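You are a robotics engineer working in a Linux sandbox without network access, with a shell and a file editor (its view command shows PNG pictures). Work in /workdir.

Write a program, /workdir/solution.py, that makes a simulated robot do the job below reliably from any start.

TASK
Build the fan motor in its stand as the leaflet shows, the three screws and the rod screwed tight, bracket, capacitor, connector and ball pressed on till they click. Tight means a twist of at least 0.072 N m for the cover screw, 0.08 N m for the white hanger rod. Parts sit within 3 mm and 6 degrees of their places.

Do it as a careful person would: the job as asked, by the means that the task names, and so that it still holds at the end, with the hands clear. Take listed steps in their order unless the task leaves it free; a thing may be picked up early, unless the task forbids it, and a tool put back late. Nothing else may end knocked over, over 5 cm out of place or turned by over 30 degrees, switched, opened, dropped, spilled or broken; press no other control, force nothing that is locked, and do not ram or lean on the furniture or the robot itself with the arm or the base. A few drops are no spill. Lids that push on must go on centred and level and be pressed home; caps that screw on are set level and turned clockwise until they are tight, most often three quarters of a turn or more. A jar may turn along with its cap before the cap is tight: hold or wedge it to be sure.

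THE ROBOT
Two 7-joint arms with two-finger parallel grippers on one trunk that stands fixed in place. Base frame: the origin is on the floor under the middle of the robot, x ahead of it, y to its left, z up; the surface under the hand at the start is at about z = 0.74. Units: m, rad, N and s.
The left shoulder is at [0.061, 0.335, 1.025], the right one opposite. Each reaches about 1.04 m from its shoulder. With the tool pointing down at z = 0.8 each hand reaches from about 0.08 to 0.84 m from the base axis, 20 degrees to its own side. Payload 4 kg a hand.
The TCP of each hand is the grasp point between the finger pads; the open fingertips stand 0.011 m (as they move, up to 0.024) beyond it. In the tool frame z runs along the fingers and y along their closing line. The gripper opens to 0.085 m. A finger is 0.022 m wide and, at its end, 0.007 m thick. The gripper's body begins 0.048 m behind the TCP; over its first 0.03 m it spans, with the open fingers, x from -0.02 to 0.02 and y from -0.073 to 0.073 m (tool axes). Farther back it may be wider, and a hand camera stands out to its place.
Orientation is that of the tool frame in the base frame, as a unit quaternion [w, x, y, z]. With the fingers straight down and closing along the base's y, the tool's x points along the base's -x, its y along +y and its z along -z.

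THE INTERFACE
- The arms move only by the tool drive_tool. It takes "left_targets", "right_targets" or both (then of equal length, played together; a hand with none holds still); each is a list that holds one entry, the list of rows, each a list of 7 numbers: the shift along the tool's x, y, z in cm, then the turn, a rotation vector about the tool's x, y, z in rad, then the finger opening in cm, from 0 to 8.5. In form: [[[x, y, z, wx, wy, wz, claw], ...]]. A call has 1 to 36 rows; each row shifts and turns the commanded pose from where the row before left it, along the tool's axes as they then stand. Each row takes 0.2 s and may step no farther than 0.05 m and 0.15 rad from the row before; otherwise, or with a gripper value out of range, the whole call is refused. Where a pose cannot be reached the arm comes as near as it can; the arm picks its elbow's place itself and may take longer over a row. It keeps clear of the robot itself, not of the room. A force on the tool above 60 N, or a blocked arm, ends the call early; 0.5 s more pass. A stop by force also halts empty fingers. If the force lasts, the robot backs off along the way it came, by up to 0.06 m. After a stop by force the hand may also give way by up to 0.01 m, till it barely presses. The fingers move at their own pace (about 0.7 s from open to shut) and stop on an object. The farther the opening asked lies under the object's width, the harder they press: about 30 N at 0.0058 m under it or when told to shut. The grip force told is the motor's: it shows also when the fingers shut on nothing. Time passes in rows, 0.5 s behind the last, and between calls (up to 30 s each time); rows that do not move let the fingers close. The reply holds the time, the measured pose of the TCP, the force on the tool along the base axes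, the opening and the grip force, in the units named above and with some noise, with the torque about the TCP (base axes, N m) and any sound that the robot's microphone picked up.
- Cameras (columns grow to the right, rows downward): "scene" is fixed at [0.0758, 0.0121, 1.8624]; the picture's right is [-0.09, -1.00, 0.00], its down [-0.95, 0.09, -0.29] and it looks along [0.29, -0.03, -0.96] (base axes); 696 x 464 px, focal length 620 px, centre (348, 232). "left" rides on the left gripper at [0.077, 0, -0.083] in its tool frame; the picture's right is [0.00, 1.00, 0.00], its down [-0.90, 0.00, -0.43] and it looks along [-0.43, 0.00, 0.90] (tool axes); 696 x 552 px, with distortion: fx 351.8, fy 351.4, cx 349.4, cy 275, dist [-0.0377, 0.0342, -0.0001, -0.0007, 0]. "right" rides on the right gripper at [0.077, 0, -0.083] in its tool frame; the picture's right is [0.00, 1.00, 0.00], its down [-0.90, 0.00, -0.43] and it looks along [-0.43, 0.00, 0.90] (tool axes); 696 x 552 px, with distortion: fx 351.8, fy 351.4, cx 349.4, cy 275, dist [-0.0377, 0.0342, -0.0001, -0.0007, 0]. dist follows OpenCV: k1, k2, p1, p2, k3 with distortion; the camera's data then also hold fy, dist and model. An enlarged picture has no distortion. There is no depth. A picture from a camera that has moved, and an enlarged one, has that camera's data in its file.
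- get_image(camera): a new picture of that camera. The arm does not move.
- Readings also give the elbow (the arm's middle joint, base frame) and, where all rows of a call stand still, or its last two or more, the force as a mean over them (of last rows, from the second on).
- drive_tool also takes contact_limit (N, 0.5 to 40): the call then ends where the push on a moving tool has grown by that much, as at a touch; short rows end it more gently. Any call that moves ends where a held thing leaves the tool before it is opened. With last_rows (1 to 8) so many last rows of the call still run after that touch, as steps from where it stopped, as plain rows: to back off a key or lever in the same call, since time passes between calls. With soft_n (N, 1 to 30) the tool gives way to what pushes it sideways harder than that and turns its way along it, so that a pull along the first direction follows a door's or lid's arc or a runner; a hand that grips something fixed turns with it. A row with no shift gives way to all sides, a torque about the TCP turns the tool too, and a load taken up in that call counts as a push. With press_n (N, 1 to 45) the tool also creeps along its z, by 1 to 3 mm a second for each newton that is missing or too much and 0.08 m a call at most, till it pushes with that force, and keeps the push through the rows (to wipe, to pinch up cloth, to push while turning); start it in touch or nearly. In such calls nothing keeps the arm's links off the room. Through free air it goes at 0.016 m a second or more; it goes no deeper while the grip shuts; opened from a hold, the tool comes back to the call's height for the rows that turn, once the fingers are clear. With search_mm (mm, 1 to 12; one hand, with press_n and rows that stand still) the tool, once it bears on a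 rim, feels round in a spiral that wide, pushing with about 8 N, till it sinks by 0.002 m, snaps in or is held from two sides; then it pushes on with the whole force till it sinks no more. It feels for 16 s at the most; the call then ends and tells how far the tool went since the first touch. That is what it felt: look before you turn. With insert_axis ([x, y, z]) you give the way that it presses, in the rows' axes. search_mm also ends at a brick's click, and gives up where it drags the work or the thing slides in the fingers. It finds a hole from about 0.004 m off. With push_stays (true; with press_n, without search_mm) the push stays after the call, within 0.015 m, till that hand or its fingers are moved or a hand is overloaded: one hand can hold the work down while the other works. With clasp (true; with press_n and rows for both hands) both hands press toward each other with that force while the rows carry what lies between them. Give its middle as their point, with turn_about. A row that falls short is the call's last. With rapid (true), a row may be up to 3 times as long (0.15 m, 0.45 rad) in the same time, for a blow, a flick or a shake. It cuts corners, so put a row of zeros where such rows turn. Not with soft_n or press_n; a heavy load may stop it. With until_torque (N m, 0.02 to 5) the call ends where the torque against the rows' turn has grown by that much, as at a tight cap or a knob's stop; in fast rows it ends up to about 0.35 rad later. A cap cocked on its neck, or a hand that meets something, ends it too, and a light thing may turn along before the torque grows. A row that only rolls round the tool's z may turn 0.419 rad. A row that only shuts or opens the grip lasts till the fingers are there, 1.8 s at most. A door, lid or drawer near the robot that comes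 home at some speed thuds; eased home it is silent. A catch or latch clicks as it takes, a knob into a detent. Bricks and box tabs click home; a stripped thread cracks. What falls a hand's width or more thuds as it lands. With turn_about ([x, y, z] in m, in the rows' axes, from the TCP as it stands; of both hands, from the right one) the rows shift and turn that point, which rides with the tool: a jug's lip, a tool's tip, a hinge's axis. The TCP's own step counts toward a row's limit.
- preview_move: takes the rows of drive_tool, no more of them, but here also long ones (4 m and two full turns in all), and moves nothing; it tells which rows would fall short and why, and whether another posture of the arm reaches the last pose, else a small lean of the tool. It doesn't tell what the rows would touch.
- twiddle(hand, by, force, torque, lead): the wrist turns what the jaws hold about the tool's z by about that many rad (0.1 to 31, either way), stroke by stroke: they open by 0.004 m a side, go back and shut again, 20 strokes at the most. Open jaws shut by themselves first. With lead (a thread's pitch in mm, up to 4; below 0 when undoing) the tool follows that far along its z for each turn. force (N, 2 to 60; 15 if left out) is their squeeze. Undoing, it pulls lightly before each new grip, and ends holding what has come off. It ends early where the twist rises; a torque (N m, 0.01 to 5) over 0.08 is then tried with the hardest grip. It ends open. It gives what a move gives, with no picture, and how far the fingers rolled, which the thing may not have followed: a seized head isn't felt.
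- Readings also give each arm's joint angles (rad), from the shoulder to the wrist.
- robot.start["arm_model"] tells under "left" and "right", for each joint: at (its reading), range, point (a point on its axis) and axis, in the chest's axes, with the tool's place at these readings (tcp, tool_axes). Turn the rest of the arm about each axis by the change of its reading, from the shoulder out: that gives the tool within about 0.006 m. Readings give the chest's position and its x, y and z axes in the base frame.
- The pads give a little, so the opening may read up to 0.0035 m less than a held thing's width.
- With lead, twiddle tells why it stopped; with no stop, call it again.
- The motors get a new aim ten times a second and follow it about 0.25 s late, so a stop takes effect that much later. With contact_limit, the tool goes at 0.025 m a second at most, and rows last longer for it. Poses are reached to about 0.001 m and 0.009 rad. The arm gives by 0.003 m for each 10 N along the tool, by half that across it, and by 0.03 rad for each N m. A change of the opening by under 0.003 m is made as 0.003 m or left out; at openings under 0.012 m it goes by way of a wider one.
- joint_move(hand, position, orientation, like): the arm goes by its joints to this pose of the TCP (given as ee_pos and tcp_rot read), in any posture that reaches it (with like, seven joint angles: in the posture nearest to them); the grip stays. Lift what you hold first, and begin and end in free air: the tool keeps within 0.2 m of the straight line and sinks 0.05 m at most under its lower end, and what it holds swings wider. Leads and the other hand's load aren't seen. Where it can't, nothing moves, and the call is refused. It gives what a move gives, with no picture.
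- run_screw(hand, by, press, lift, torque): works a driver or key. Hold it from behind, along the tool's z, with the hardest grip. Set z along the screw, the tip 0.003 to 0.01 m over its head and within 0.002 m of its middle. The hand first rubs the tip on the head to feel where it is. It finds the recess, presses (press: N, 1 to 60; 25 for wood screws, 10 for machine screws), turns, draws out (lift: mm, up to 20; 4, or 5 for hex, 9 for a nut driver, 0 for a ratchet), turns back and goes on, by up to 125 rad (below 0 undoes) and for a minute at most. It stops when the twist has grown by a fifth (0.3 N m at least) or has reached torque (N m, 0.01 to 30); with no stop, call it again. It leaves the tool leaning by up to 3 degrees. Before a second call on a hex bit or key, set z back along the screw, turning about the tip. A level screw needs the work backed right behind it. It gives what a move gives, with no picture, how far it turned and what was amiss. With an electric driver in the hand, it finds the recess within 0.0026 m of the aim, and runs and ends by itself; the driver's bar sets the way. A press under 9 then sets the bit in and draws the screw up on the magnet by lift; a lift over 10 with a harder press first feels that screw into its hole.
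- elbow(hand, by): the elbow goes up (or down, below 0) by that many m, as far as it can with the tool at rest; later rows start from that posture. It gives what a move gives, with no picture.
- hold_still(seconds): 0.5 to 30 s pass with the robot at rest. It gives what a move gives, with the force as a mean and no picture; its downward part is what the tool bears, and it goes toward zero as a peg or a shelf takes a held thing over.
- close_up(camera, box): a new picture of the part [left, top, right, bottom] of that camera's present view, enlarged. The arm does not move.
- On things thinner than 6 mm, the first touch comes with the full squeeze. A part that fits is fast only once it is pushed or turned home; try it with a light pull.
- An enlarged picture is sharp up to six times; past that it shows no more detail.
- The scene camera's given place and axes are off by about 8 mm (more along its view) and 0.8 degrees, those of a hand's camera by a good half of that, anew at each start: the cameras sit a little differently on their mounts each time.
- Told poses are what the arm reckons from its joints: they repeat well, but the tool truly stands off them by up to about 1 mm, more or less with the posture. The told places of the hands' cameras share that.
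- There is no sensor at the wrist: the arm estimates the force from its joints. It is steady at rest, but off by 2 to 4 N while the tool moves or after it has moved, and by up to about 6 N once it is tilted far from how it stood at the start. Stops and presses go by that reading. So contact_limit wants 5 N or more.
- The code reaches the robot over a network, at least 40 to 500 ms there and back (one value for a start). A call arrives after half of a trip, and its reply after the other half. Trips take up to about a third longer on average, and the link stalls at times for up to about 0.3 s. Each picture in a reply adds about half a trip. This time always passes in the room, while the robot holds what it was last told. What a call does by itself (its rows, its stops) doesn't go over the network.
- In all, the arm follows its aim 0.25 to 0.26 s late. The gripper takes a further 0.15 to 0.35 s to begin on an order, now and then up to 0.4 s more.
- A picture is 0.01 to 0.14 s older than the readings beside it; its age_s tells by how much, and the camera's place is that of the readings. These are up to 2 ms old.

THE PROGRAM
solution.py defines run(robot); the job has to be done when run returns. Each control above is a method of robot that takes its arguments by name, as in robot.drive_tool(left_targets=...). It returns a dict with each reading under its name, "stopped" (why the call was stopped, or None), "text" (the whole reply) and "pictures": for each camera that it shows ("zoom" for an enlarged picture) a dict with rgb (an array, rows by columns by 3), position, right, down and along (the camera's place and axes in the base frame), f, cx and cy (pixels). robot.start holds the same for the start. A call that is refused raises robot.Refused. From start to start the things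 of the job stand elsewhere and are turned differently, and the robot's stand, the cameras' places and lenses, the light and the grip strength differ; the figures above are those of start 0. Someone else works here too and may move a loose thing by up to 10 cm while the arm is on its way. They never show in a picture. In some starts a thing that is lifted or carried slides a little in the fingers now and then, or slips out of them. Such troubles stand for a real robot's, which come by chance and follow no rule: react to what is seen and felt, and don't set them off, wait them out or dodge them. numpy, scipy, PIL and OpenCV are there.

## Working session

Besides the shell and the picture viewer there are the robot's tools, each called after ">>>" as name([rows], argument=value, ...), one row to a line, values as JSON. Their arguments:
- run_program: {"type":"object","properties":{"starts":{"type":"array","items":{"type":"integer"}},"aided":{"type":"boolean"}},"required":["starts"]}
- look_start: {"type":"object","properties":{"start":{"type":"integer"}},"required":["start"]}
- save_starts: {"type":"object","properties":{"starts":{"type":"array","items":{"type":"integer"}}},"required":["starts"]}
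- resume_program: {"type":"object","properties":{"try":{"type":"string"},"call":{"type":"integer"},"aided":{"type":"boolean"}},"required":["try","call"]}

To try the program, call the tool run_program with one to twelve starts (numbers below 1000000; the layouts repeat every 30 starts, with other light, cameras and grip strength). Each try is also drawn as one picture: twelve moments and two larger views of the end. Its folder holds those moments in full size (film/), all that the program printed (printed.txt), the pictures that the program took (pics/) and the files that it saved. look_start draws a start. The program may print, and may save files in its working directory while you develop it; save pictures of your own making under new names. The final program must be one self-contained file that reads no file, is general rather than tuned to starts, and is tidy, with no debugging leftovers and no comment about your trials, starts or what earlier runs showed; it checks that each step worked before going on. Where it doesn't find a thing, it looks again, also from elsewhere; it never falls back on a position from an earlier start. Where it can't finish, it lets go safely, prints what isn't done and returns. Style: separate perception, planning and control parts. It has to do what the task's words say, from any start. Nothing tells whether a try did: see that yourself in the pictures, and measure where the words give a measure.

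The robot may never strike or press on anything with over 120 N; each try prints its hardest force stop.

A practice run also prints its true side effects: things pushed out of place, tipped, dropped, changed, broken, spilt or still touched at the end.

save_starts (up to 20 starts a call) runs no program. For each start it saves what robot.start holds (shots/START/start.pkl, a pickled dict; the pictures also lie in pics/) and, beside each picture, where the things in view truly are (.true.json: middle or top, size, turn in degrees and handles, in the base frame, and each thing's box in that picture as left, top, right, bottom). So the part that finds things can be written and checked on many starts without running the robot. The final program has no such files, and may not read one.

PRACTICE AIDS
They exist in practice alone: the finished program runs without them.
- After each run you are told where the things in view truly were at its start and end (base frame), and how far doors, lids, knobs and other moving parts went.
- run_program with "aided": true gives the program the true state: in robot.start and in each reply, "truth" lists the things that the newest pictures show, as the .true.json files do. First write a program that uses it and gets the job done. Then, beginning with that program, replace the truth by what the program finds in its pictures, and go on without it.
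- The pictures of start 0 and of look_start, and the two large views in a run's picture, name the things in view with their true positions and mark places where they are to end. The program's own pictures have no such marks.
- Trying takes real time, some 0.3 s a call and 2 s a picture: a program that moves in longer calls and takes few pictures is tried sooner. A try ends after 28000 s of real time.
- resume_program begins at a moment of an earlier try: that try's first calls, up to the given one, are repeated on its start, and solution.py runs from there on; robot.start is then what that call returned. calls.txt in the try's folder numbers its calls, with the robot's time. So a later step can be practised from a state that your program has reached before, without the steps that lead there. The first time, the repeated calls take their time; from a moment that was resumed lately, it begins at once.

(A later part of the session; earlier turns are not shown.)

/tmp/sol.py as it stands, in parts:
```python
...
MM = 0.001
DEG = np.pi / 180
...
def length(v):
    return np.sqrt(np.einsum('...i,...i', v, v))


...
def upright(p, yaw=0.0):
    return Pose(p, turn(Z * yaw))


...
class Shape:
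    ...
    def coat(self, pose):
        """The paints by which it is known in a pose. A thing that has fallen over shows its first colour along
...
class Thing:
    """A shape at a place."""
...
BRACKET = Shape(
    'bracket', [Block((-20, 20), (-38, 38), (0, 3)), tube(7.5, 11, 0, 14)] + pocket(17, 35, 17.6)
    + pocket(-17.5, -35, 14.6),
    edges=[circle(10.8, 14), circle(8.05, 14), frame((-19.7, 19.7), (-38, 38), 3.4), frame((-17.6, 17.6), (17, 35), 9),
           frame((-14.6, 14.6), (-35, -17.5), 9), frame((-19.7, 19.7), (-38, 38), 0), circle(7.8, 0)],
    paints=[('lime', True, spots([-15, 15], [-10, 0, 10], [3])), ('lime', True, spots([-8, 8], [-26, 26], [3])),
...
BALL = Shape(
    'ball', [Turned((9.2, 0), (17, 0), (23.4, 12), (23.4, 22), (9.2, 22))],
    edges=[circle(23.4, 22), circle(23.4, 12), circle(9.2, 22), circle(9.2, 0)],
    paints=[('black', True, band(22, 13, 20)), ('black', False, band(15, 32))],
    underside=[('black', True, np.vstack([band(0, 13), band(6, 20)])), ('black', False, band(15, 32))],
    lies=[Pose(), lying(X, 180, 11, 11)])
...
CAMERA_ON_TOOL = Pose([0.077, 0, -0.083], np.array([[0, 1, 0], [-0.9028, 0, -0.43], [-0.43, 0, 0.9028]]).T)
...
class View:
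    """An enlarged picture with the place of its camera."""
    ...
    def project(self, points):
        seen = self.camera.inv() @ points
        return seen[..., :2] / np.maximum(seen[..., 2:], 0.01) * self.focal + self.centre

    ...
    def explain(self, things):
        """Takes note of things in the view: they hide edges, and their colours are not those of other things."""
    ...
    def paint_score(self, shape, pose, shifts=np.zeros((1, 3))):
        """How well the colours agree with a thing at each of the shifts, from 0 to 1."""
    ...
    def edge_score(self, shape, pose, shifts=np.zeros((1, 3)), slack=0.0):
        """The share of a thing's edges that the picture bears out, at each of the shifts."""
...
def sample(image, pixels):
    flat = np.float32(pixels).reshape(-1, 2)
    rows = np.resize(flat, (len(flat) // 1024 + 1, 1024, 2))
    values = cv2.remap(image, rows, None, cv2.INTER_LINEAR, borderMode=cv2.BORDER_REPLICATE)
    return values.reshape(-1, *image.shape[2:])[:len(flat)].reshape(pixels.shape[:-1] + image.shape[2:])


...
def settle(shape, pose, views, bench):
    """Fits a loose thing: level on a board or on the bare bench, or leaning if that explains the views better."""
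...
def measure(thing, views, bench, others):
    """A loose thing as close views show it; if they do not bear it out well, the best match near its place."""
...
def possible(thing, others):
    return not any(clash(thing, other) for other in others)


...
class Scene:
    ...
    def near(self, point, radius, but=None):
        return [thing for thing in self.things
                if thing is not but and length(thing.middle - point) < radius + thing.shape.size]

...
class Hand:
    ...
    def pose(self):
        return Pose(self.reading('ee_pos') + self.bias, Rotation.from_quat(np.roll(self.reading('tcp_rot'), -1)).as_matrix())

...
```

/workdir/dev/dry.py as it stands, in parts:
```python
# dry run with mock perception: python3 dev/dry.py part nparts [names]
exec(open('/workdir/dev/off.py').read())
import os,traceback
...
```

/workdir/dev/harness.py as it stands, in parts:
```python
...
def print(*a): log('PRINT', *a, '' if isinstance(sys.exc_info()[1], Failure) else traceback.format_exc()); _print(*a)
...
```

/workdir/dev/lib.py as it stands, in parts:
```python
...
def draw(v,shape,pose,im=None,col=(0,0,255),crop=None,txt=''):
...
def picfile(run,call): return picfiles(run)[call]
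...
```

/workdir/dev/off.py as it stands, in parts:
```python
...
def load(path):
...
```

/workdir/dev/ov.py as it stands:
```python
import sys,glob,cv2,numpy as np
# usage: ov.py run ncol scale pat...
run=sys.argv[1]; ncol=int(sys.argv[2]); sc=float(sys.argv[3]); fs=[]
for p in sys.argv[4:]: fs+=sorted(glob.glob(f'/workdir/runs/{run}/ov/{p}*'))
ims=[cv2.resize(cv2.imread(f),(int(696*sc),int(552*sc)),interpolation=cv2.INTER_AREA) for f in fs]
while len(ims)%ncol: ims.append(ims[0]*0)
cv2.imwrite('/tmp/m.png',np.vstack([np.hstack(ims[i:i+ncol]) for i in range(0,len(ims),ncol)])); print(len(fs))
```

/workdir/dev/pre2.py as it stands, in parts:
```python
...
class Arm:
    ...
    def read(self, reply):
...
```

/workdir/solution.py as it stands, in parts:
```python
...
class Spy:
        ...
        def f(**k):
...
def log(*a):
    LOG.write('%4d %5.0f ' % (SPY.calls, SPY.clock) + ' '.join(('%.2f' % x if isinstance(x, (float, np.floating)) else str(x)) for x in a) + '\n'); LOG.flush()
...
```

```bash
cd /workdir; W=170 dev/lg 036_start51 700 1250 "spotted" | sed -n '/= bracket/,/= capac/p' | head -50;  W=190 dev/lg 036_start53 952 1170 "zzz" | head -100
```

```text
 952 2028 inspect connector miss (-0.1 -0.8 0) [0.92, 0.78] free (0.0 0.5 0.1) tilt 1.6 [0.92, 0.78] yaw -0.4 truth d(-0.1 -0.7 0.5) t0 y-90.0
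 952 2028 ===== rod cpu 119 02:15
 958 2036 examined right rod q 0.67 (579.0 -332.8 807.5) yaw 0 moved (0.7 -0.2 0) truth d(0.0 0.2 0.5) t0 y-90.0
 958 2036 grasp work right in footing (0 0 95.9) lean 0 tilt 0 roll 0 open 35.80
 962 2042 hover (0.1 -0.3 0.0) edge 0.77
 963 2046 sank right left -0.40 at (579.0 -333.3 844.0)
 965 2050 picked opening 21.80 in hand (-0.5 0 96.2) grip 36.90
 974 2067 regard rod shift (0 -0.5 0) turn 0 edges [0.24, 0.07] spot (7.4 0.1 -0.8) (-0.1 0.1 0) q 0.23 eye 171 truth d(0.6 0.1 21.7) t0 y-150.0
 974 2067 remeasured stator (0.0 0.0 0.0) yaw 0.0 edges [0.0]
 975 2069 MISSED aim right (468.5 -44.1 968.7) (0.4 0.2 4.1) [ 0.7 0.5 0.2 1.4 -0.1 1.2 -1.6]
 977 2071 sank right left 36.90 at (469.4 -44.1 972.6)
 977 2071 over seat 28.90
 984 2084 regard rod shift (-0.3 1.0 0.0) turn 0.0 edges [0.21, 0.19] spot (5.0 1.4 5.5) (-0.4 0.3 0.0) q 0.25 eye 170 truth d(0.3 -0.3 20.1) t1 y-150.0
 984 2084 remeasured stator (0.0 0 0.0) yaw 0.0 edges [0.01]
 985 2086 MISSED aim right (469.6 -43.8 968.7) (0 0.0 3.7) [ 0.7 0.5 0.2 1.4 -0.1 1.2 -1.6]
 987 2088 sank right left 36.80 at (469.9 -43.4 972.5)
 987 2088 over seat 28.80
 994 2100 regard rod shift (-0.8 0.3 0) turn 0.0 edges [0.22, 0.21] spot (7.2 1.2 -1.7) (-0.1 0.0 0) q 0.25 eye 170 truth d(0.0 0.0 20.5) t1 y-150.0
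 994 2100 remeasured stator (0.0 0.0 0.0) yaw 0.0 edges [0.01]
 995 2102 MISSED aim right (470.8 -44.4 968.7) (-0.5 0.2 3.7) [ 0.7 0.5 0.2 1.4 -0.1 1.2 -1.6]
 997 2105 sank right left 36.80 at (471.3 -43.9 972.5)
 997 2105 over seat 28.80
1004 2117 regard rod shift (0.1 -0.1 0.0) turn 0.0 edges [0.23, 0.16] spot (7.6 1.2 -2.5) (-0.2 -0.3 0.0) q 0.23 eye 170 truth d(0.5 0.1 20.3) t1 y-150.0
1004 2117 remeasured stator (0.0 0.0 0.0) yaw 0.0 edges [0.0]
1005 2119 MISSED aim right (469.4 -44.4 968.7) (0.9 -0.3 3.6) [ 0.7 0.5 0.2 1.4 -0.1 1.2 -1.6]
1007 2122 sank right left 36.80 at (468.8 -44.2 972.5)
1007 2122 over seat 28.80
1014 2134 regard rod shift (-0.8 -0.3 0) turn 0.0 edges [0.21, 0.18] spot (7.9 0.8 -1.8) (-0.5 0.1 0.0) q 0.20 eye 170 truth d(-0.6 1.4 20.2) t1 y-150.0
1014 2134 remeasured stator (0.0 0.0 0.0) yaw 0.0 edges [0.01]
1015 2136 MISSED aim right (470.2 -44.6 968.7) (-0.8 -0.1 3.4) [ 0.7 0.5 0.2 1.4 -0.1 1.2 -1.6]
1017 2138 sank right left 36.50 at (470.9 -43.9 972.2)
1017 2138 over seat 28.50
1024 2150 regard rod shift (0.4 0.3 0.0) turn 0.0 edges [0.23, 0.24] spot (7.5 1.2 -3.7) (0.1 0.2 -0.1) q 0.22 eye 171 truth d(-0.1 0.6 20.5) t1 y-150.0
1024 2150 remeasured stator (0.0 0.0 0.0) yaw 0.0 edges [0.0]
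1025 2152 MISSED aim right (470.2 -45.4 968.7) (0.7 0.4 3.5) [ 0.7 0.5 0.2 1.4 -0.1 1.2 -1.6]
1027 2155 sank right left 36.20 at (470.2 -45.5 971.9)
1027 2155 over seat 28.20
1034 2167 regard rod shift (0.3 -0.1 0.0) turn 0 edges [0.23, 0.18] spot (6.7 1.0 -3.1) (0.1 0.9 0) q 0.23 eye 170 truth d(-0.3 0.2 20.6) t1 y-150.0
1034 2167 remeasured stator (0.0 0.0 0.0) yaw 0.0 edges [0.0]
1035 2169 MISSED aim right (471.1 -43.9 968.7) (-0.9 -1.0 3.3) [ 0.7 0.5 0.2 1.4 -0.1 1.2 -1.6]
1037 2172 sank right left 36.30 at (471.5 -42.6 972.0)
1037 2172 over seat 28.30
1044 2184 regard rod shift (-0.7 0.1 0) turn 0.0 edges [0.16, 0.14] spot (7.2 1.6 -3.4) (-0.8 0.3 0.0) q 0.22 eye 170 truth d(-0.2 1.1 20.3) t2 y-150.0
1044 2184 remeasured stator (0.0 0.0 0.0) yaw 0.0 edges [0.0]
1045 2186 MISSED aim right (470.5 -43.8 968.7) (1.0 0.1 3.3) [ 0.7 0.5 0.2 1.4 -0.1 1.2 -1.6]
1047 2188 sank right left 36.30 at (470.2 -43.2 972.0)
1047 2188 over seat 28.30
1054 2200 regard rod shift (-0.4 0.7 0) turn 0.0 edges [0.19, 0.18] spot (7.4 1.3 4.0) (-0.8 -0.7 0.0) q 0.23 eye 170 truth d(-1.6 1.4 20.2) t1 y-150.0
1054 2200 remeasured stator (0.0 0 0) yaw 0.0 edges [0.01]
1055 2202 MISSED aim right (470.1 -44.3 968.7) (-0.4 0.6 3.4) [ 0.7 0.5 0.2 1.4 -0.1 1.2 -1.6]
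1057 2205 sank right left 36.30 at (470.5 -44.1 972.0)
1057 2205 over seat 28.30
1064 2217 regard rod shift (0.6 -0.5 0.0) turn 0.0 edges [0.21, 0.2] spot (5.2 0.0 7.9) (-0.6 -0.3 0) q 0.25 eye 170 truth d(-0.8 0.7 20.0) t2 y-150.0
1064 2217 remeasured stator (0.0 0.0 0.0) yaw 0.0 edges [0.0]
1065 2219 MISSED aim right (469.3 -45.3 968.7) (0.5 -0.2 3.1) [ 0.7 0.5 0.2 1.4 -0.1 1.2 -1.6]
1067 2221 sank right left 36.20 at (469.4 -45.6 971.9)
1067 2221 over seat 28.20
1074 2234 regard rod shift (0.2 -0.5 0.0) turn 0 edges [0.24, 0.15] spot (7.9 0.7 -3.4) (-0.3 -0.3 0) q 0.20 eye 170 truth d(-0.3 0.5 20.0) t1 y-150.0
1074 2234 remeasured stator (0.0 0.0 0.0) yaw 0.0 edges [0.0]
1076 2237 sank right left 36.10 at (469.5 -46.4 971.8)
1076 2237 over seat 28.10
1083 2249 regard rod shift (-0.2 -0.4 0) turn 0.0 edges [0.24, 0.2] spot (1.8 0.1 6.8) (0.1 0.6 0) q 0.21 eye 171 truth d(-0.2 0.5 20.3) t1 y-150.0
1083 2249 remeasured stator (0 0 0) yaw 0.0 edges [0.0]
1084 2251 MISSED aim right (470.6 -46.2 968.7) (-0.8 -0.4 3.0) [ 0.7 0.5 0.2 1.4 -0.1 1.2 -1.6]
1086 2254 sank right left 35.90 at (471.5 -45.6 971.6)
1086 2254 over seat 27.90
1087 2255 PRINT rod: the rod does not go in 
1093 2268 sank right left 31.70 at (480.9 158.9 864.4)
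1095 2272 laid down (479.4 157.5 827.2) tilt 0.1 yaw 44.7
1103 2287 examined left rod q 0.70 (479.1 153.9 807.5) yaw -0.5 moved (-0.4 -3.5 -19.7) truth d(0.1 -0.1 0.5) t0 y-45.0
1103 2287 grasp work left in footing (0.0 0.0 95.9) lean 0 tilt 0 roll -8 open 35.80
1107 2292 hover (-0.1 0 0) edge 0.72
1108 2297 sank left left -0.20 at (479.5 154.7 844.2)
1110 2301 picked opening 21.80 in hand (0.1 0.0 95.8) grip 37.30
1113 2308 !! elbow ['elbow']
1120 2320 regard rod shift (-0.4 1.1 0) turn 0 edges [0.47, 0.61] spot (-0.3 1.1 -0.4) (-0.3 0.3 0) q 0.57 eye -159 truth d(0.4 0.0 0.4) t1 y36.0
1120 2320 remeasured stator (-0.3 0.2 0) yaw 0.0 edges [0.0]
1123 2326 sank left left 16.50 at (468.2 -43.4 951.8)
1123 2326 over seat 8.50
1130 2337 sank left left 15.90 at (469.4 -43.9 997.2)
1131 2338 gauged 7.90
1141 2365 sank right left 1.10 at (468.2 -43.0 956.6)
1148 2445 !! twiddle ['fingers rolled: 6.004', 'strokes: 3']
1148 2445 twiddled False (6.0, 0.15, 0.0015) (469.0 -44.3 948.9) bearing -129 32.80 
1149 2471 !! twiddle ['the twist at the wrist rose to the torque asked for', 'fingers rolled: 1.379', 'strokes: 3', 'stopped: the twist at the wrist rose to the torque asked for']
1149 2471 twiddled True (6.0, 0.15, 0.0015) (469.9 -44.0 948.5) bearing 4 32.80 
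1160 2494 sank left left 7.20 at (468.8 -43.1 988.5)
1161 2495 gauged -0.80
1167 2504 inspect rod miss (1.2 -1.0 0) [0.72, 0.74] free (-0.3 0.3 -1.0) tilt 0.1 [0.73, 0.77] yaw 0.0 truth d(0.6 -0.3 1.5) t0 y37.0
1167 2504 ===== bell cpu 132 02:26
```

```bash
cd /workdir; W=170 dev/lg 036_start51 0 1250 "spotted" | sed -n '/= bracket/,/= capac/p' | head -50; python3 dev/ov.py 036_start54 4 0.5 0907 0920 0933; cp /tmp/m.png /tmp/m1.png; ls runs/036_start54/pics | sed -n '1,3p;$p'; cat dev/raw.py
```

```text
 600 1290 ===== bracket cpu 100 02:08
 613 1304 recognised 1 of 1 bracket 0.71 563,-168;
 613 1304 PRINT bracket: the bracket was not where it had been seen 
 625 1318 recognised 0 of 1 
 645 1346 recognised 0 of 1 
 700 1448 recognised 0 of 1 
 700 1448 PRINT bracket: the bracket was not where it had been seen 
 750 1534 recognised 1 of 1 bracket 0.30 813,-195;
 767 1596 recognised 1 of 1 bracket 0.31 833,-166;
 767 1596 PRINT bracket: the bracket was not where it had been seen 
 783 1633 recognised 0 of 1 
 803 1666 recognised 0 of 1 
 858 1774 recognised 0 of 1 
 858 1774 PRINT bracket: the bracket was not where it had been seen 
 908 1863 recognised 1 of 1 bracket 0.66 563,-168;
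 922 1901 recognised 1 of 1 bracket 0.71 563,-168;
 922 1901 PRINT bracket: the bracket was not where it had been seen 
 934 1915 recognised 0 of 1 
 954 1943 recognised 0 of 1 
 966 1998 !! elbow ['elbow']
1010 2052 recognised 0 of 1 
1010 2052 PRINT bracket: the bracket was not where it had been seen 
1060 2142 recognised 0 of 1 
1088 2225 recognised 0 of 1 
1088 2225 PRINT bracket: no bracket is to be found 
1095 2254 !! elbow ['elbow']
1139 2308 recognised 1 of 1 bracket 0.71 563,-168;
1147 2336 examined right bracket q 0.30 (563.5 -168.7 755.2) yaw 0.1 moved (0.3 -0.2 0) truth d(0.5 -0.7 0.2) t0 y-90.0
1147 2336 grasp work right in footing (0.0 0.0 30.9) lean 0 tilt 0 roll -108 open 29.60
1151 2344 hover (-0.4 0.5 0) edge 0.91
1152 2347 sank right left 0.20 at (563.3 -168.0 779.3)
1154 2350 picked opening 20.60 in hand (0.4 0.0 31.2) grip 27.60
1163 2365 regard bracket shift (-0.8 -0.3 0.0) turn 0.0 edges [0.88, 0.56] spot (-0.7 -0.5 -0.4) (0.1 0.7 0.5) q 0.76 eye -160 truth d(0.2 -0.1 -0.6) t0 y-90.0
1163 2365 remeasured stator (0.0 0.0 0.0) yaw 0.0 edges [0.0]
1166 2371 sank right left 9.40 at (568.9 5.9 864.8)
1166 2371 over seat 1.40
1168 2374 pushed 20 0 (569.0 6.4 864.1)
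1169 2377 !! drive_tool ['heard: snap']
1170 2378 pushed 30 0 (568.9 6.6 859.1)
1172 2381 MISSED aim right (568.9 6.6 889.1) (-0.1 -1.3 -4.7) [ 0.7 0.8 0.2 1.1 -0.2 1.2 -2.1]
1179 2391 inspect bracket miss (0.1 -0.3 0) [0.87, 0.8] free (-0.1 0.1 -0.5) tilt 1.1 [0.88, 0.8] yaw 0 truth d(0.2 -1.1 0.2) t0 y-90.0
1179 2391 ===== capacitor cpu 419 02:21
6
000_left.json
000_left.png
000_right.json
999_zoom.png
# raw.py RUN from to ncol scale : montage of the raw enlarged pictures between two calls
exec(open('/workdir/dev/lib.py').read())
run,a,b,n,s=sys.argv[1],int(sys.argv[2]),int(sys.argv[3]),int(sys.argv[4]),float(sys.argv[5])
ims=[]
for c,f in sorted(picfiles(run).items()):
    if a<=c<=b:
        im=cv2.resize(cv2.imread(f+'.png'),None,fx=s,fy=s,interpolation=cv2.INTER_AREA); cv2.putText(im,str(c),(4,20),0,0.7,(0,255,255),2); ims.append(im)
while len(ims)%n: ims.append(ims[0]*0)
cv2.imwrite('/tmp/m.png',np.vstack([np.hstack(ims[i:i+n]) for i in range(0,len(ims),n)])); print(len(ims))
```

View /tmp/m1.png

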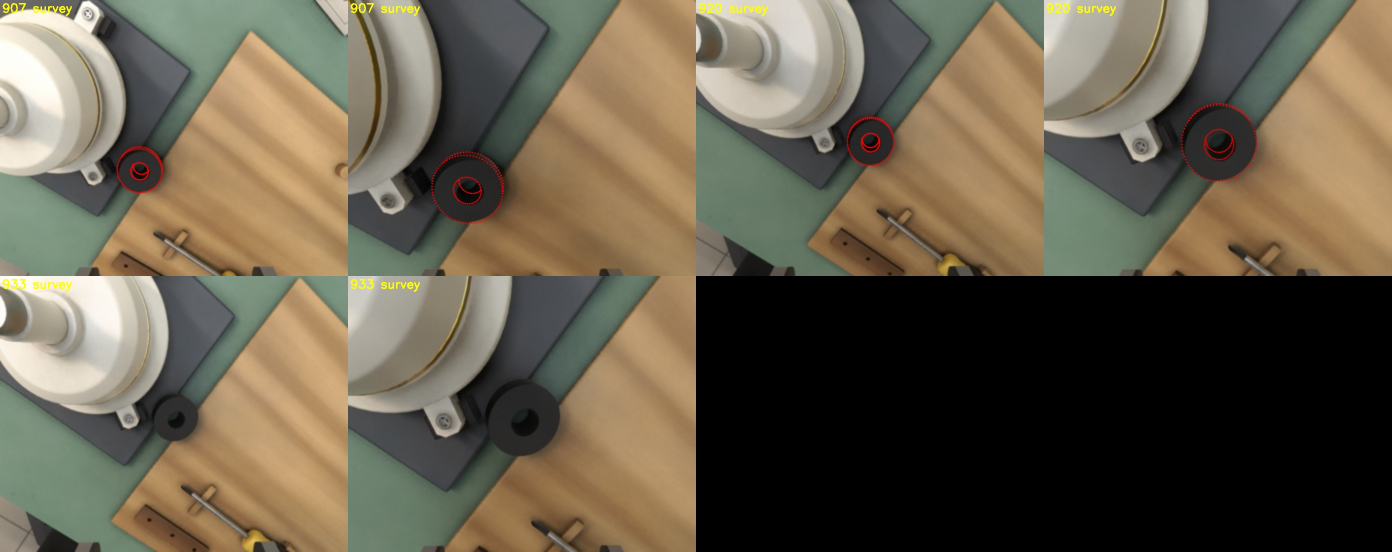

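```bash
cd /workdir; python3 dev/raw.py 036_start51 600 614 4 0.5; cp /tmp/m.png /tmp/m1.png; python3 dev/raw.py 036_start54 908 914 4 0.5; python3 -c "
import cv2,numpy as np
a,b=cv2.imread('/tmp/m1.png'),cv2.imread('/tmp/m.png'); cv2.imwrite('/tmp/m.png',np.vstack([a,b]))"; cat dev/lib.py; cat dev/off.py; cat dev/exset.py; sed -n 1,54p src/c_parts.py
```

```text
8
4
import glob,pickle,sys,time
for f in sorted(glob.glob('/workdir/src/[a-e]_*.py')): exec(compile(open(f).read(),f,'exec'))
sys.path.insert(0,'/workdir/dev')
from show import montage
np.set_printoptions(precision=2,suppress=True,linewidth=170)
def draw(v,shape,pose,im=None,col=(0,0,255),crop=None,txt=''):
    im=np.ascontiguousarray(v.rgb[:,:,::-1]).astype(np.uint8) if im is None else im
    P,_=v.outline(shape,pose)
    for u in v.project(P): cv2.circle(im,(int(u[0]*16),int(u[1]*16)),16,col,-1,cv2.LINE_AA,4)
    if crop:
        c=v.project(pose@shape.middle); h=max(40,shape.size*crop/v.pixel_size(pose.p))
        s=200/h; im=cv2.warpAffine(im,np.array([[s,0,200-s*c[0]],[0,s,200-s*c[1]]]),(400,400))
    cv2.putText(im,txt,(4,20),0,0.6,(0,255,255),2)
    return im
def datasets():
    return {int(g.split('start')[1].split('/')[0]):pickle.load(open(g,'rb')) for g in sorted(glob.glob('/workdir/runs/02[01]_*/data.pkl'))}
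CAL=pickle.load(open('/workdir/dev/cal.pkl','rb')) if glob.glob('/workdir/dev/cal.pkl') else {}
NAMES={'ball bearing':BEARING,'rotor ring':RING,'wound stator':STATOR,'brass spacer':SPACER,'upper motor cover':UPPER_COVER,'black collar':COLLAR,'white bell cover':BELL,'cover screw':SCREW,'clip bracket':BRACKET,'black box capacitor':CAPACITOR,'blue connector':CONNECTOR,'white hanger rod':ROD,'black hanger ball':BALL,'yellow screwdriver':DRIVER}
def cams(s,d):
    out={}
    for h in ('left','right'):
        e=Pose(*CAL[s,h]); v=View(d['cal'+h+'0'],e)
        w=np.median(sample(v.rgb,v.project(d['org']+[.0178,.007,.781]+band(0,65.5))[None])[0],0); out[h]=(e,w/w[1])
    return out
def bbox_mid(t):
    P=t.pose@t.shape.skin; return t.middle
import json
from PIL import Image
SHAPES={s.name:s for s in list(globals().values()) if isinstance(s,Shape)}
def records(run,tag=''):
    f=open(f'/workdir/runs/{run}/rec.pkl','rb'); out=[]
    while True:
        try: r=pickle.load(f)
        except EOFError: break
        r['run']=run
        if r['tag'].startswith(tag): out.append(r)
    return out
@functools.lru_cache(None)
def picfiles(run):
    calls=[int(l.split()[0]) for l in open(f'/workdir/runs/{run}/calls.txt') if 'close_up' in l]
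    fs=sorted(glob.glob(f'/workdir/runs/{run}/pics/*_zoom.json'),key=lambda f:int(f.split('/')[-1].split('_')[0]))
    return dict(zip(calls[::-1],[f[:-5] for f in fs[::-1]]))
def picfile(run,call): return picfiles(run)[call]
def view_of(r,off=None):
    base=picfile(r['run'],r['call'])
    p=json.load(open(base+'.json')); p['rgb']=np.array(Image.open(base+'.png').convert('RGB'))
    bl=[Thing(gripper_shape(o) if n=='gripper' else SHAPES[n],Pose(q,R)) for n,q,R,o in r['blinds']]
    v=View(p,Pose(),r['white'],[b for b in bl if b.shape.name=='gripper']); v.camera=Pose(*r['camera']); v.explain([b for b in bl if b.shape.name!='gripper'])
    return v,[Thing(SHAPES[n],Pose(q,R)) for n,q,R in r['things']]
# offline job from a saved state
exec(open('/workdir/dev/lib.py').read())
for f in sorted(glob.glob('/workdir/src/[f-z]_*.py')): exec(compile(open(f).read(),f,'exec'))
def load(path):
    d=pickle.load(open(path,'rb'))
    class R: start=d['start']; Refused=Exception
    job=Job(R()); th=lambda x: Thing(SHAPES[x[0]],Pose(x[1],x[2]),x[3]); sc=job.scene
    job.note_motor(Pose(*d['motor'])); sc.loose=[th(x) for x in d['loose']]; sc.fixtures=[th(x) for x in d['fixtures']]; sc.built={k:th(x) for k,x in d['built'].items()}
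    job.link.readings=d['readings']
    for h,x in zip(job.hands,d['hands']): h.bias=x[0]; h.camera_error=Pose(x[1],x[2]); h.white=x[3]; h.aim=Pose(x[4],x[5]); h.claw=x[6]
    return job
exec(open('/workdir/dev/lib.py').read())
def cases(names=None):
    out=[]
    for run in sorted(glob.glob('/workdir/runs/0[23][0-9]_*')):
        run=run.split('/')[-1]
        if run<'029' or not glob.glob(f'/workdir/runs/{run}/rec.pkl'): continue
        R=records(run,'examine'); st=sorted(glob.glob(f'/workdir/runs/{run}/state_*.pkl'))
        if not st: continue
        bench=pickle.load(open(st[0],'rb'))['motor'][0][2]-RIM_HEIGHT
        for a,b in zip(R[::2],R[1::2]):
            name=a['things'][0][0]
            if names and name not in names: continue
            mid=Thing(SHAPES[name],Pose(*a['things'][0][1:])).middle
            c=[o for o in a['truth'] or [] if name.split()[-1] in o['name']]
            if not c or mid[2]>0.82: continue
            out.append((a,b,min(c,key=lambda o:np.linalg.norm(o['centre']-mid)),bench))
    return out


EAR_ANGLES = np.array([0, 120, 240]) * DEG
EAR_RADIUS, EAR_WIDTH = 78 * MM, 16 * MM
BENCH_TOP = 0.74            # roughly; the stand is felt for the true heights
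PLATE_HEIGHT, BOARD_HEIGHT, RIM_HEIGHT = 12 * MM, 8 * MM, 41 * MM


def ears(bottom, top):
    return [Block((66, 86.4), (-8, 8), (bottom, top), at=upright((0, 0, 0), angle)) for angle in EAR_ANGLES]


def ear_edges(hole, height):
    sides = [segment((68, y, height), (82, y, height)) for y in (-8, 8)]
    return thrice(np.vstack([circle(hole, height, x=78)] + sides))


def lying(axis, angle, height, middle):
    """A way to rest: turned over about an axis, with its middle (mm up its own z) at that height."""
    R = turn(axis * angle * DEG)
    return Pose((height * Z - R @ Z * middle) * MM, R)


def pocket(near, far, half):
    walls = [((-half - 2, half + 2), (y, y + 2 * np.sign(y - other))) for y, other in ((near, far), (far, near))]
    walls += [((x, x + 2 * np.sign(x)), (near, far)) for x in (-half, half)]
    return [Block(xs, ys, (0, 9)) for xs, ys in walls]


LOWER_COVER = Shape(
    'lower cover',
    [Turned((0, -29), (68, -29), (68, 0), (63.1, 0), (63.1, -7), (55, -7), (44, -24), (22, -24), (22, -16),
            (18.7, -16), (18.7, -24), (0, -24)), Block((-95, 95), (-95, 95), (-41, -29))] + ears(-29, 0),
    edges=[circle(68, 0), circle(63.1, 0), ear_edges(2.06, 0)],
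    paints=[('light', True, band(0, 65.5)), ('light', True, band(-24, 10, 33)), ('light', False, band(-29, 92))],
    turns=3, lies=[Pose(Z * RIM_HEIGHT)])

BEARING = Shape(
    'bearing', [tube(7.5, 17.5, 0, 11)],
    edges=[circle(14.85, 11), circle(10.3, 11)],
    paints=[('blue', True, band(11, 12.7)), ('blue', False, band(11, 5, 20))], leans=20)

RING = Shape(
    'rotor ring', [tube(51, 62, 0, 14)],
    edges=[circle(61.5, 13.8), circle(51.1, 13.8)],
    paints=[('pale', True, band(14, 56.5)), ('pale', False, band(14, 25, 42))])

STATOR = Shape(
    'stator', [Turned((0, 0), (7.4, 0), (7.4, 8), (50, 8), (50, 26.4), (45, 30), (10, 30), (10, 33), (7.4, 33),
                      (7.4, 101), (6, 104), (0, 104))],
    edges=[circle(49.7, 26.4), circle(18, 30.4), circle(6, 104)], limbs=[(7.4, 36, 7.4, 100)],
    paints=[('copper', True, band(29, 24, 39)), ('copper', False, band(29, 14, 58)), ('pale', True, band(30, 14))],
    leans=29)
```

View /tmp/m.png

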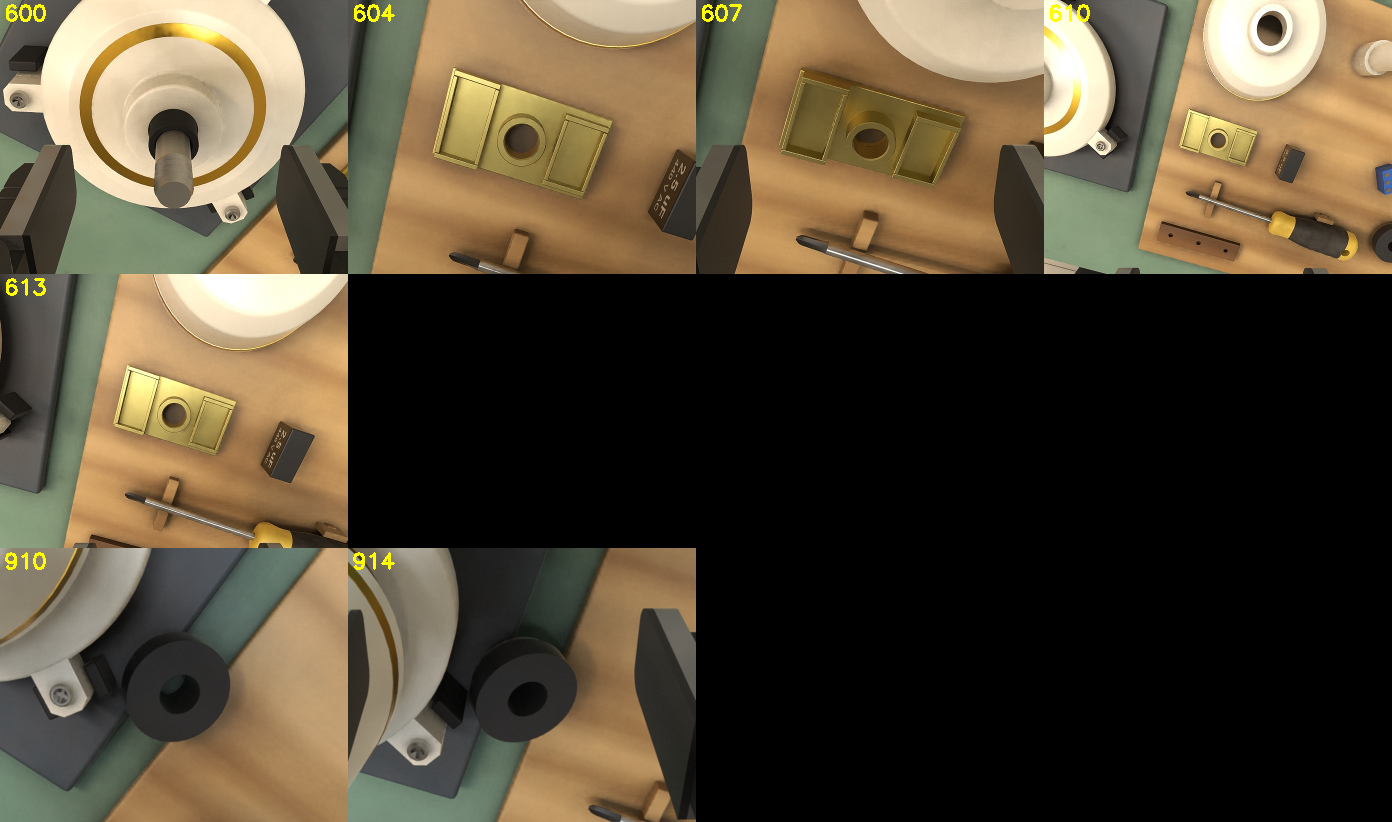

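```bash
cd /workdir; cat dev/jl.py; cat dev/ev.py; cat >> dev/off.py <<'E'
from jl import joints as _joints
@functools.lru_cache(None)
def _J(run): return list(_joints(run))
def job_at(run,call):
    st=[f for f in sorted(glob.glob(f'/workdir/runs/{run}/state_*.pkl')) if int(f[-8:-4])<=call] or sorted(glob.glob(f'/workdir/runs/{run}/state_*.pkl'))[:1]
    return load(st[-1])
def raw_view(run,call,job):
    base=picfile(run,call); p=json.load(open(base+'.json')); p['rgb']=np.array(Image.open(base+'.png').convert('RGB'))
    job.link.readings=[r for c,n,k,r in _J(run) if c<call and 'left_ee_pos' in r][-1]
    h=min(job.hands,key=lambda h: length((h.pose@CAMERA_ON_TOOL).p-p['position']))
    p['position']=np.array(p['position'])+h.bias
    return View(p,h.camera_error,h.white,[h.body])
E
cat > /tmp/t1.py <<'E'
exec(open('/workdir/dev/off.py').read())
ims=[]
for run,calls,shape,at in (('036_start51',(604,607),BRACKET,None),('036_start54',(910,914),BALL,(553,53))):
    job=job_at(run,calls[0]); V=[raw_view(run,c,job) for c in calls]
    t=[t for t in job.scene.loose if t.shape is shape][0]; job.scene.loose.remove(t)
    if at: t=Thing(shape,upright([at[0]*MM,at[1]*MM,0.7485],0))
    for v in V: v.explain(job.scene.near(t.middle,0.1))
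    for leans in (shape.leans,12*DEG):
        shape.leans=leans
        s=settle(shape,t.pose,V,job.scene.bench); m=measure(t,V,job.scene.bench,job.scene.things)
        print(shape.name,leans,s.quality,s.middle*1e3,s.pose.tilt/DEG,[(v.edge_score(shape,s.pose),v.paint_score(shape,s.pose)) for v in V],m and m.quality,possible(s,job.scene.things))
    for v in V:
        ims.append(draw(v,shape,s.pose,crop=1.6))
        for name,shows,pts in shape.coat(s.pose):
            rgb=np.log((sample(v.rgb,v.project(s.pose@pts))+8)/v.white); med=np.median(np.log((v.rgb[::4,::4,1]+8)))
            print('  ',name,shows,np.percentile(rgb[:,0]-rgb[:,1],[10,50,90]),np.percentile(rgb[:,2]-rgb[:,1],[10,50,90]),np.percentile(rgb[:,1]-med,[10,50,90]))
cv2.imwrite('/tmp/m.png',np.hstack(ims))
E
python3 /tmp/t1.py
```

```text
import pickle,sys,numpy as np
np.set_printoptions(precision=2,suppress=True,linewidth=200)
def joints(run):
    f=open(f'/workdir/runs/{run}/joints.pkl','rb'); out=[]
    while True:
        try: out.append(pickle.load(f))
        except EOFError: return out
if __name__=='__main__':
    run,h,a,b=sys.argv[1],sys.argv[2],int(sys.argv[3]),int(sys.argv[4])
    for c,n,k,r in joints(run):
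        if a<=c<=b and (h+'_targets' in k or k.get('hand')==h):
            print(c,n[:5],len(k[h+'_targets'][0]) if h+'_targets' in k else '',(np.array(r[h+'_ee_pos'])*1e3).round().astype(int),np.array(r[h+'_joint angles']),'el',(np.array(r[h+'_elbow'])*1e3).round().astype(int),'F',np.round(r[h+'_force']).astype(int),'o%.1f'%(r[h+'_opening']*1e3))
# survey evaluation: python3 dev/ev.py part nparts
exec(open('/workdir/dev/lib.py').read())
import collections
def truth_things(s,extra=()):
    T=[]
    def add(o):
        if not any(t['name']==o['name'] and np.linalg.norm(np.array(t['centre'])-o['centre'])<0.01 for t in T): T.append(o)
    for o in extra: add(o)
    for f in glob.glob(f'/workdir/shots/{s}/pics/*.true.json'):
        d=json.load(open(f))
        for o in (d['things'] if isinstance(d,dict) else d): add(o)
    return T
def cases():
    for g in sorted(glob.glob('/workdir/runs/02[01]_*/data.pkl')):
        s=int(g.split('start')[1].split('/')[0])
        if s in(23,26,28): continue
        def make(g=g,s=s):
            d=pickle.load(open(g,'rb')); C=cams(s,d)
            V=[View(d[k],*C[h],[gripper(Pose(*d[k]['tool']),d[k]['opening'])]) for h in('right','left') for k in d if k.startswith('tile'+h)]
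            return V,Pose(d['org']+[.0178,.007,.781]),truth_things(s,d['things'])
        yield g.split('/')[-2],make
    for st in sorted(glob.glob('/workdir/runs/0*/state_00[5-7]?.pkl')):
        run=st.split('/')[-2]
        if run[:3] in('022','024','025') and run!='025_start2': continue
        def make(st=st,run=run):
            d=pickle.load(open(st,'rb')); calls=[c for c in sorted(picfiles(run)) if c<=d['calls']][-8:]; V=[]
            for k,c in enumerate(calls):
                h=d['hands'][1 if k<4 else 0]; base=picfile(run,c)
                p=json.load(open(base+'.json')); p['rgb']=np.array(Image.open(base+'.png').convert('RGB')); p['position']=np.array(p['position'])+h[0]
                v=View(p,Pose(h[1],h[2]),h[3]); v.hands=[gripper(v.told@CAMERA_ON_TOOL.inv(),0.06)]; V.append(v)
            return V,Pose(*d['motor']),truth_things(int(run.split('start')[1])%30)
        yield run,make
if __name__=='__main__':
    part,n=int(sys.argv[1]),int(sys.argv[2]); ims=[]; Q=collections.defaultdict(list); cv2.setNumThreads(1)
    for k,(name,make) in enumerate(cases()):
        if k%n!=part or (len(sys.argv)>3 and not any(name.endswith(a) for a in sys.argv[3:])): continue
        V,motor,T=make(); t0=time.process_time(); org=motor.p-[.0178,.007,.781]
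        found=recognise(V,[s.shape for s in leaflet_steps()]+[STRIP,DRIVER],motor,[Thing(LOWER_COVER,motor)])
        out=[]
        for o in T:
            sh=NAMES.get(o['name']); c=np.array(o['centre'])
            if sh is None or sh is DRIVER: continue
            if sh is UPPER_COVER: c=c-[.01,0,0]
            m=[t for t in found if t.shape is sh and np.linalg.norm((t.middle-c)[:2])<0.012]
            if m: Q[sh.name].append(m[0].quality); m[0].ok=True
            else:
                out.append(f'MISS {sh.name} {np.round((c-org)*1e3)} t{o["tilt"]}')
                v=min(V,key=lambda v:np.abs((v.project(c)-v.size/2)/v.size).max()); v.explain([]); ims.append(draw(v,sh,Pose(c-sh.middle),crop=2,txt=f'{name[9:]} miss {sh.name}'))
        for t in found:
            r=t.middle-org
            if t.shape is STRIP and length(r[:2]-[-.112,-.183])<.005 or t.shape is DRIVER and length(r[:2]-[-.055,-.257])<.015: Q[t.shape.name].append(t.quality)
            elif not hasattr(t,'ok'):
                out.append(f'FALSE {t.shape.name} {np.round(r*1e3)} {t.quality:.2f}')
                v=min(V,key=lambda v:np.abs((v.project(t.middle)-v.size/2)/v.size).max()); v.explain([]); ims.append(draw(v,t.shape,t.pose,crop=2,txt=f'{name[9:]} false {t.shape.name}'))
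        out+=[f'NO {s.name}' for s in(STRIP,DRIVER) if not any(t.shape is s for t in found)]
        print(name,'%.0fs'%(time.process_time()-t0),'; '.join(out),flush=True)
    for k,v in Q.items(): print(k,np.sort(v)[:4],'med %.2f'%np.median(v),end=' | ')
    import resource; print('rss',resource.getrusage(resource.RUSAGE_SELF).ru_maxrss//1000)
    if ims: montage(ims[:18],6,f'/tmp/m{part+1}.png')
bracket 0.20943951023931956 0.2964857758105962 [ 563.55 -168.66  755.17] 0.005315153693921776 [(array([0.84]), array([0.34], dtype=float32)), (array([0.69]), array([0.], dtype=float32))] 0.2965199077279884 True
bracket 0.20943951023931956 0.2964857758105962 [ 563.55 -168.66  755.17] 0.005315153693921776 [(array([0.84]), array([0.34], dtype=float32)), (array([0.69]), array([0.], dtype=float32))] 0.2965199077279884 True
   lime True [0.09 0.1  0.12] [-0.4  -0.4  -0.37] [0.04 0.14 0.38]
   lime True [0.09 0.1  0.12] [-0.41 -0.4  -0.36] [-0.    0.17  0.39]
   lime False [0.2  0.23 0.28] [-0.3  -0.22 -0.16] [-0.13  0.07  0.18]
   lime True [0.14 0.16 0.17] [-0.54 -0.47 -0.43] [-0.19 -0.1  -0.07]
   lime True [0.14 0.14 0.15] [-0.47 -0.44 -0.43] [-0.14 -0.09 -0.04]
   lime False [0.09 0.25 0.29] [-0.31 -0.28 -0.02] [-0.04  0.19  0.53]
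ball 0.0 0.2771887902870275 [553.53  53.16 759.5 ] 0.0018411135276381672 [(array([0.37]), array([0.67], dtype=float32)), (array([0.29]), array([0.68], dtype=float32))] 0.2777232274919594 True
ball 0.20943951023931956 0.6701217882110693 [553.82  55.08 761.31] 21.04017778834454 [(array([0.73]), array([0.75], dtype=float32)), (array([0.77]), array([0.79], dtype=float32))] 0.6710330645033831 True
   black True [-0.04 -0.03 -0.02] [0.06 0.08 0.09] [-0.88 -0.85 -0.82]
   black False [-0.21 -0.04  0.15] [-0.2   0.01  0.11] [-1.11 -0.26 -0.11]
   black True [-0.04 -0.03 -0.02] [0.06 0.08 0.09] [-0.79 -0.74 -0.72]
   black False [-0.22 -0.03  0.16] [-0.27 -0.06  0.12] [-1.14 -0.38  0.02]
```

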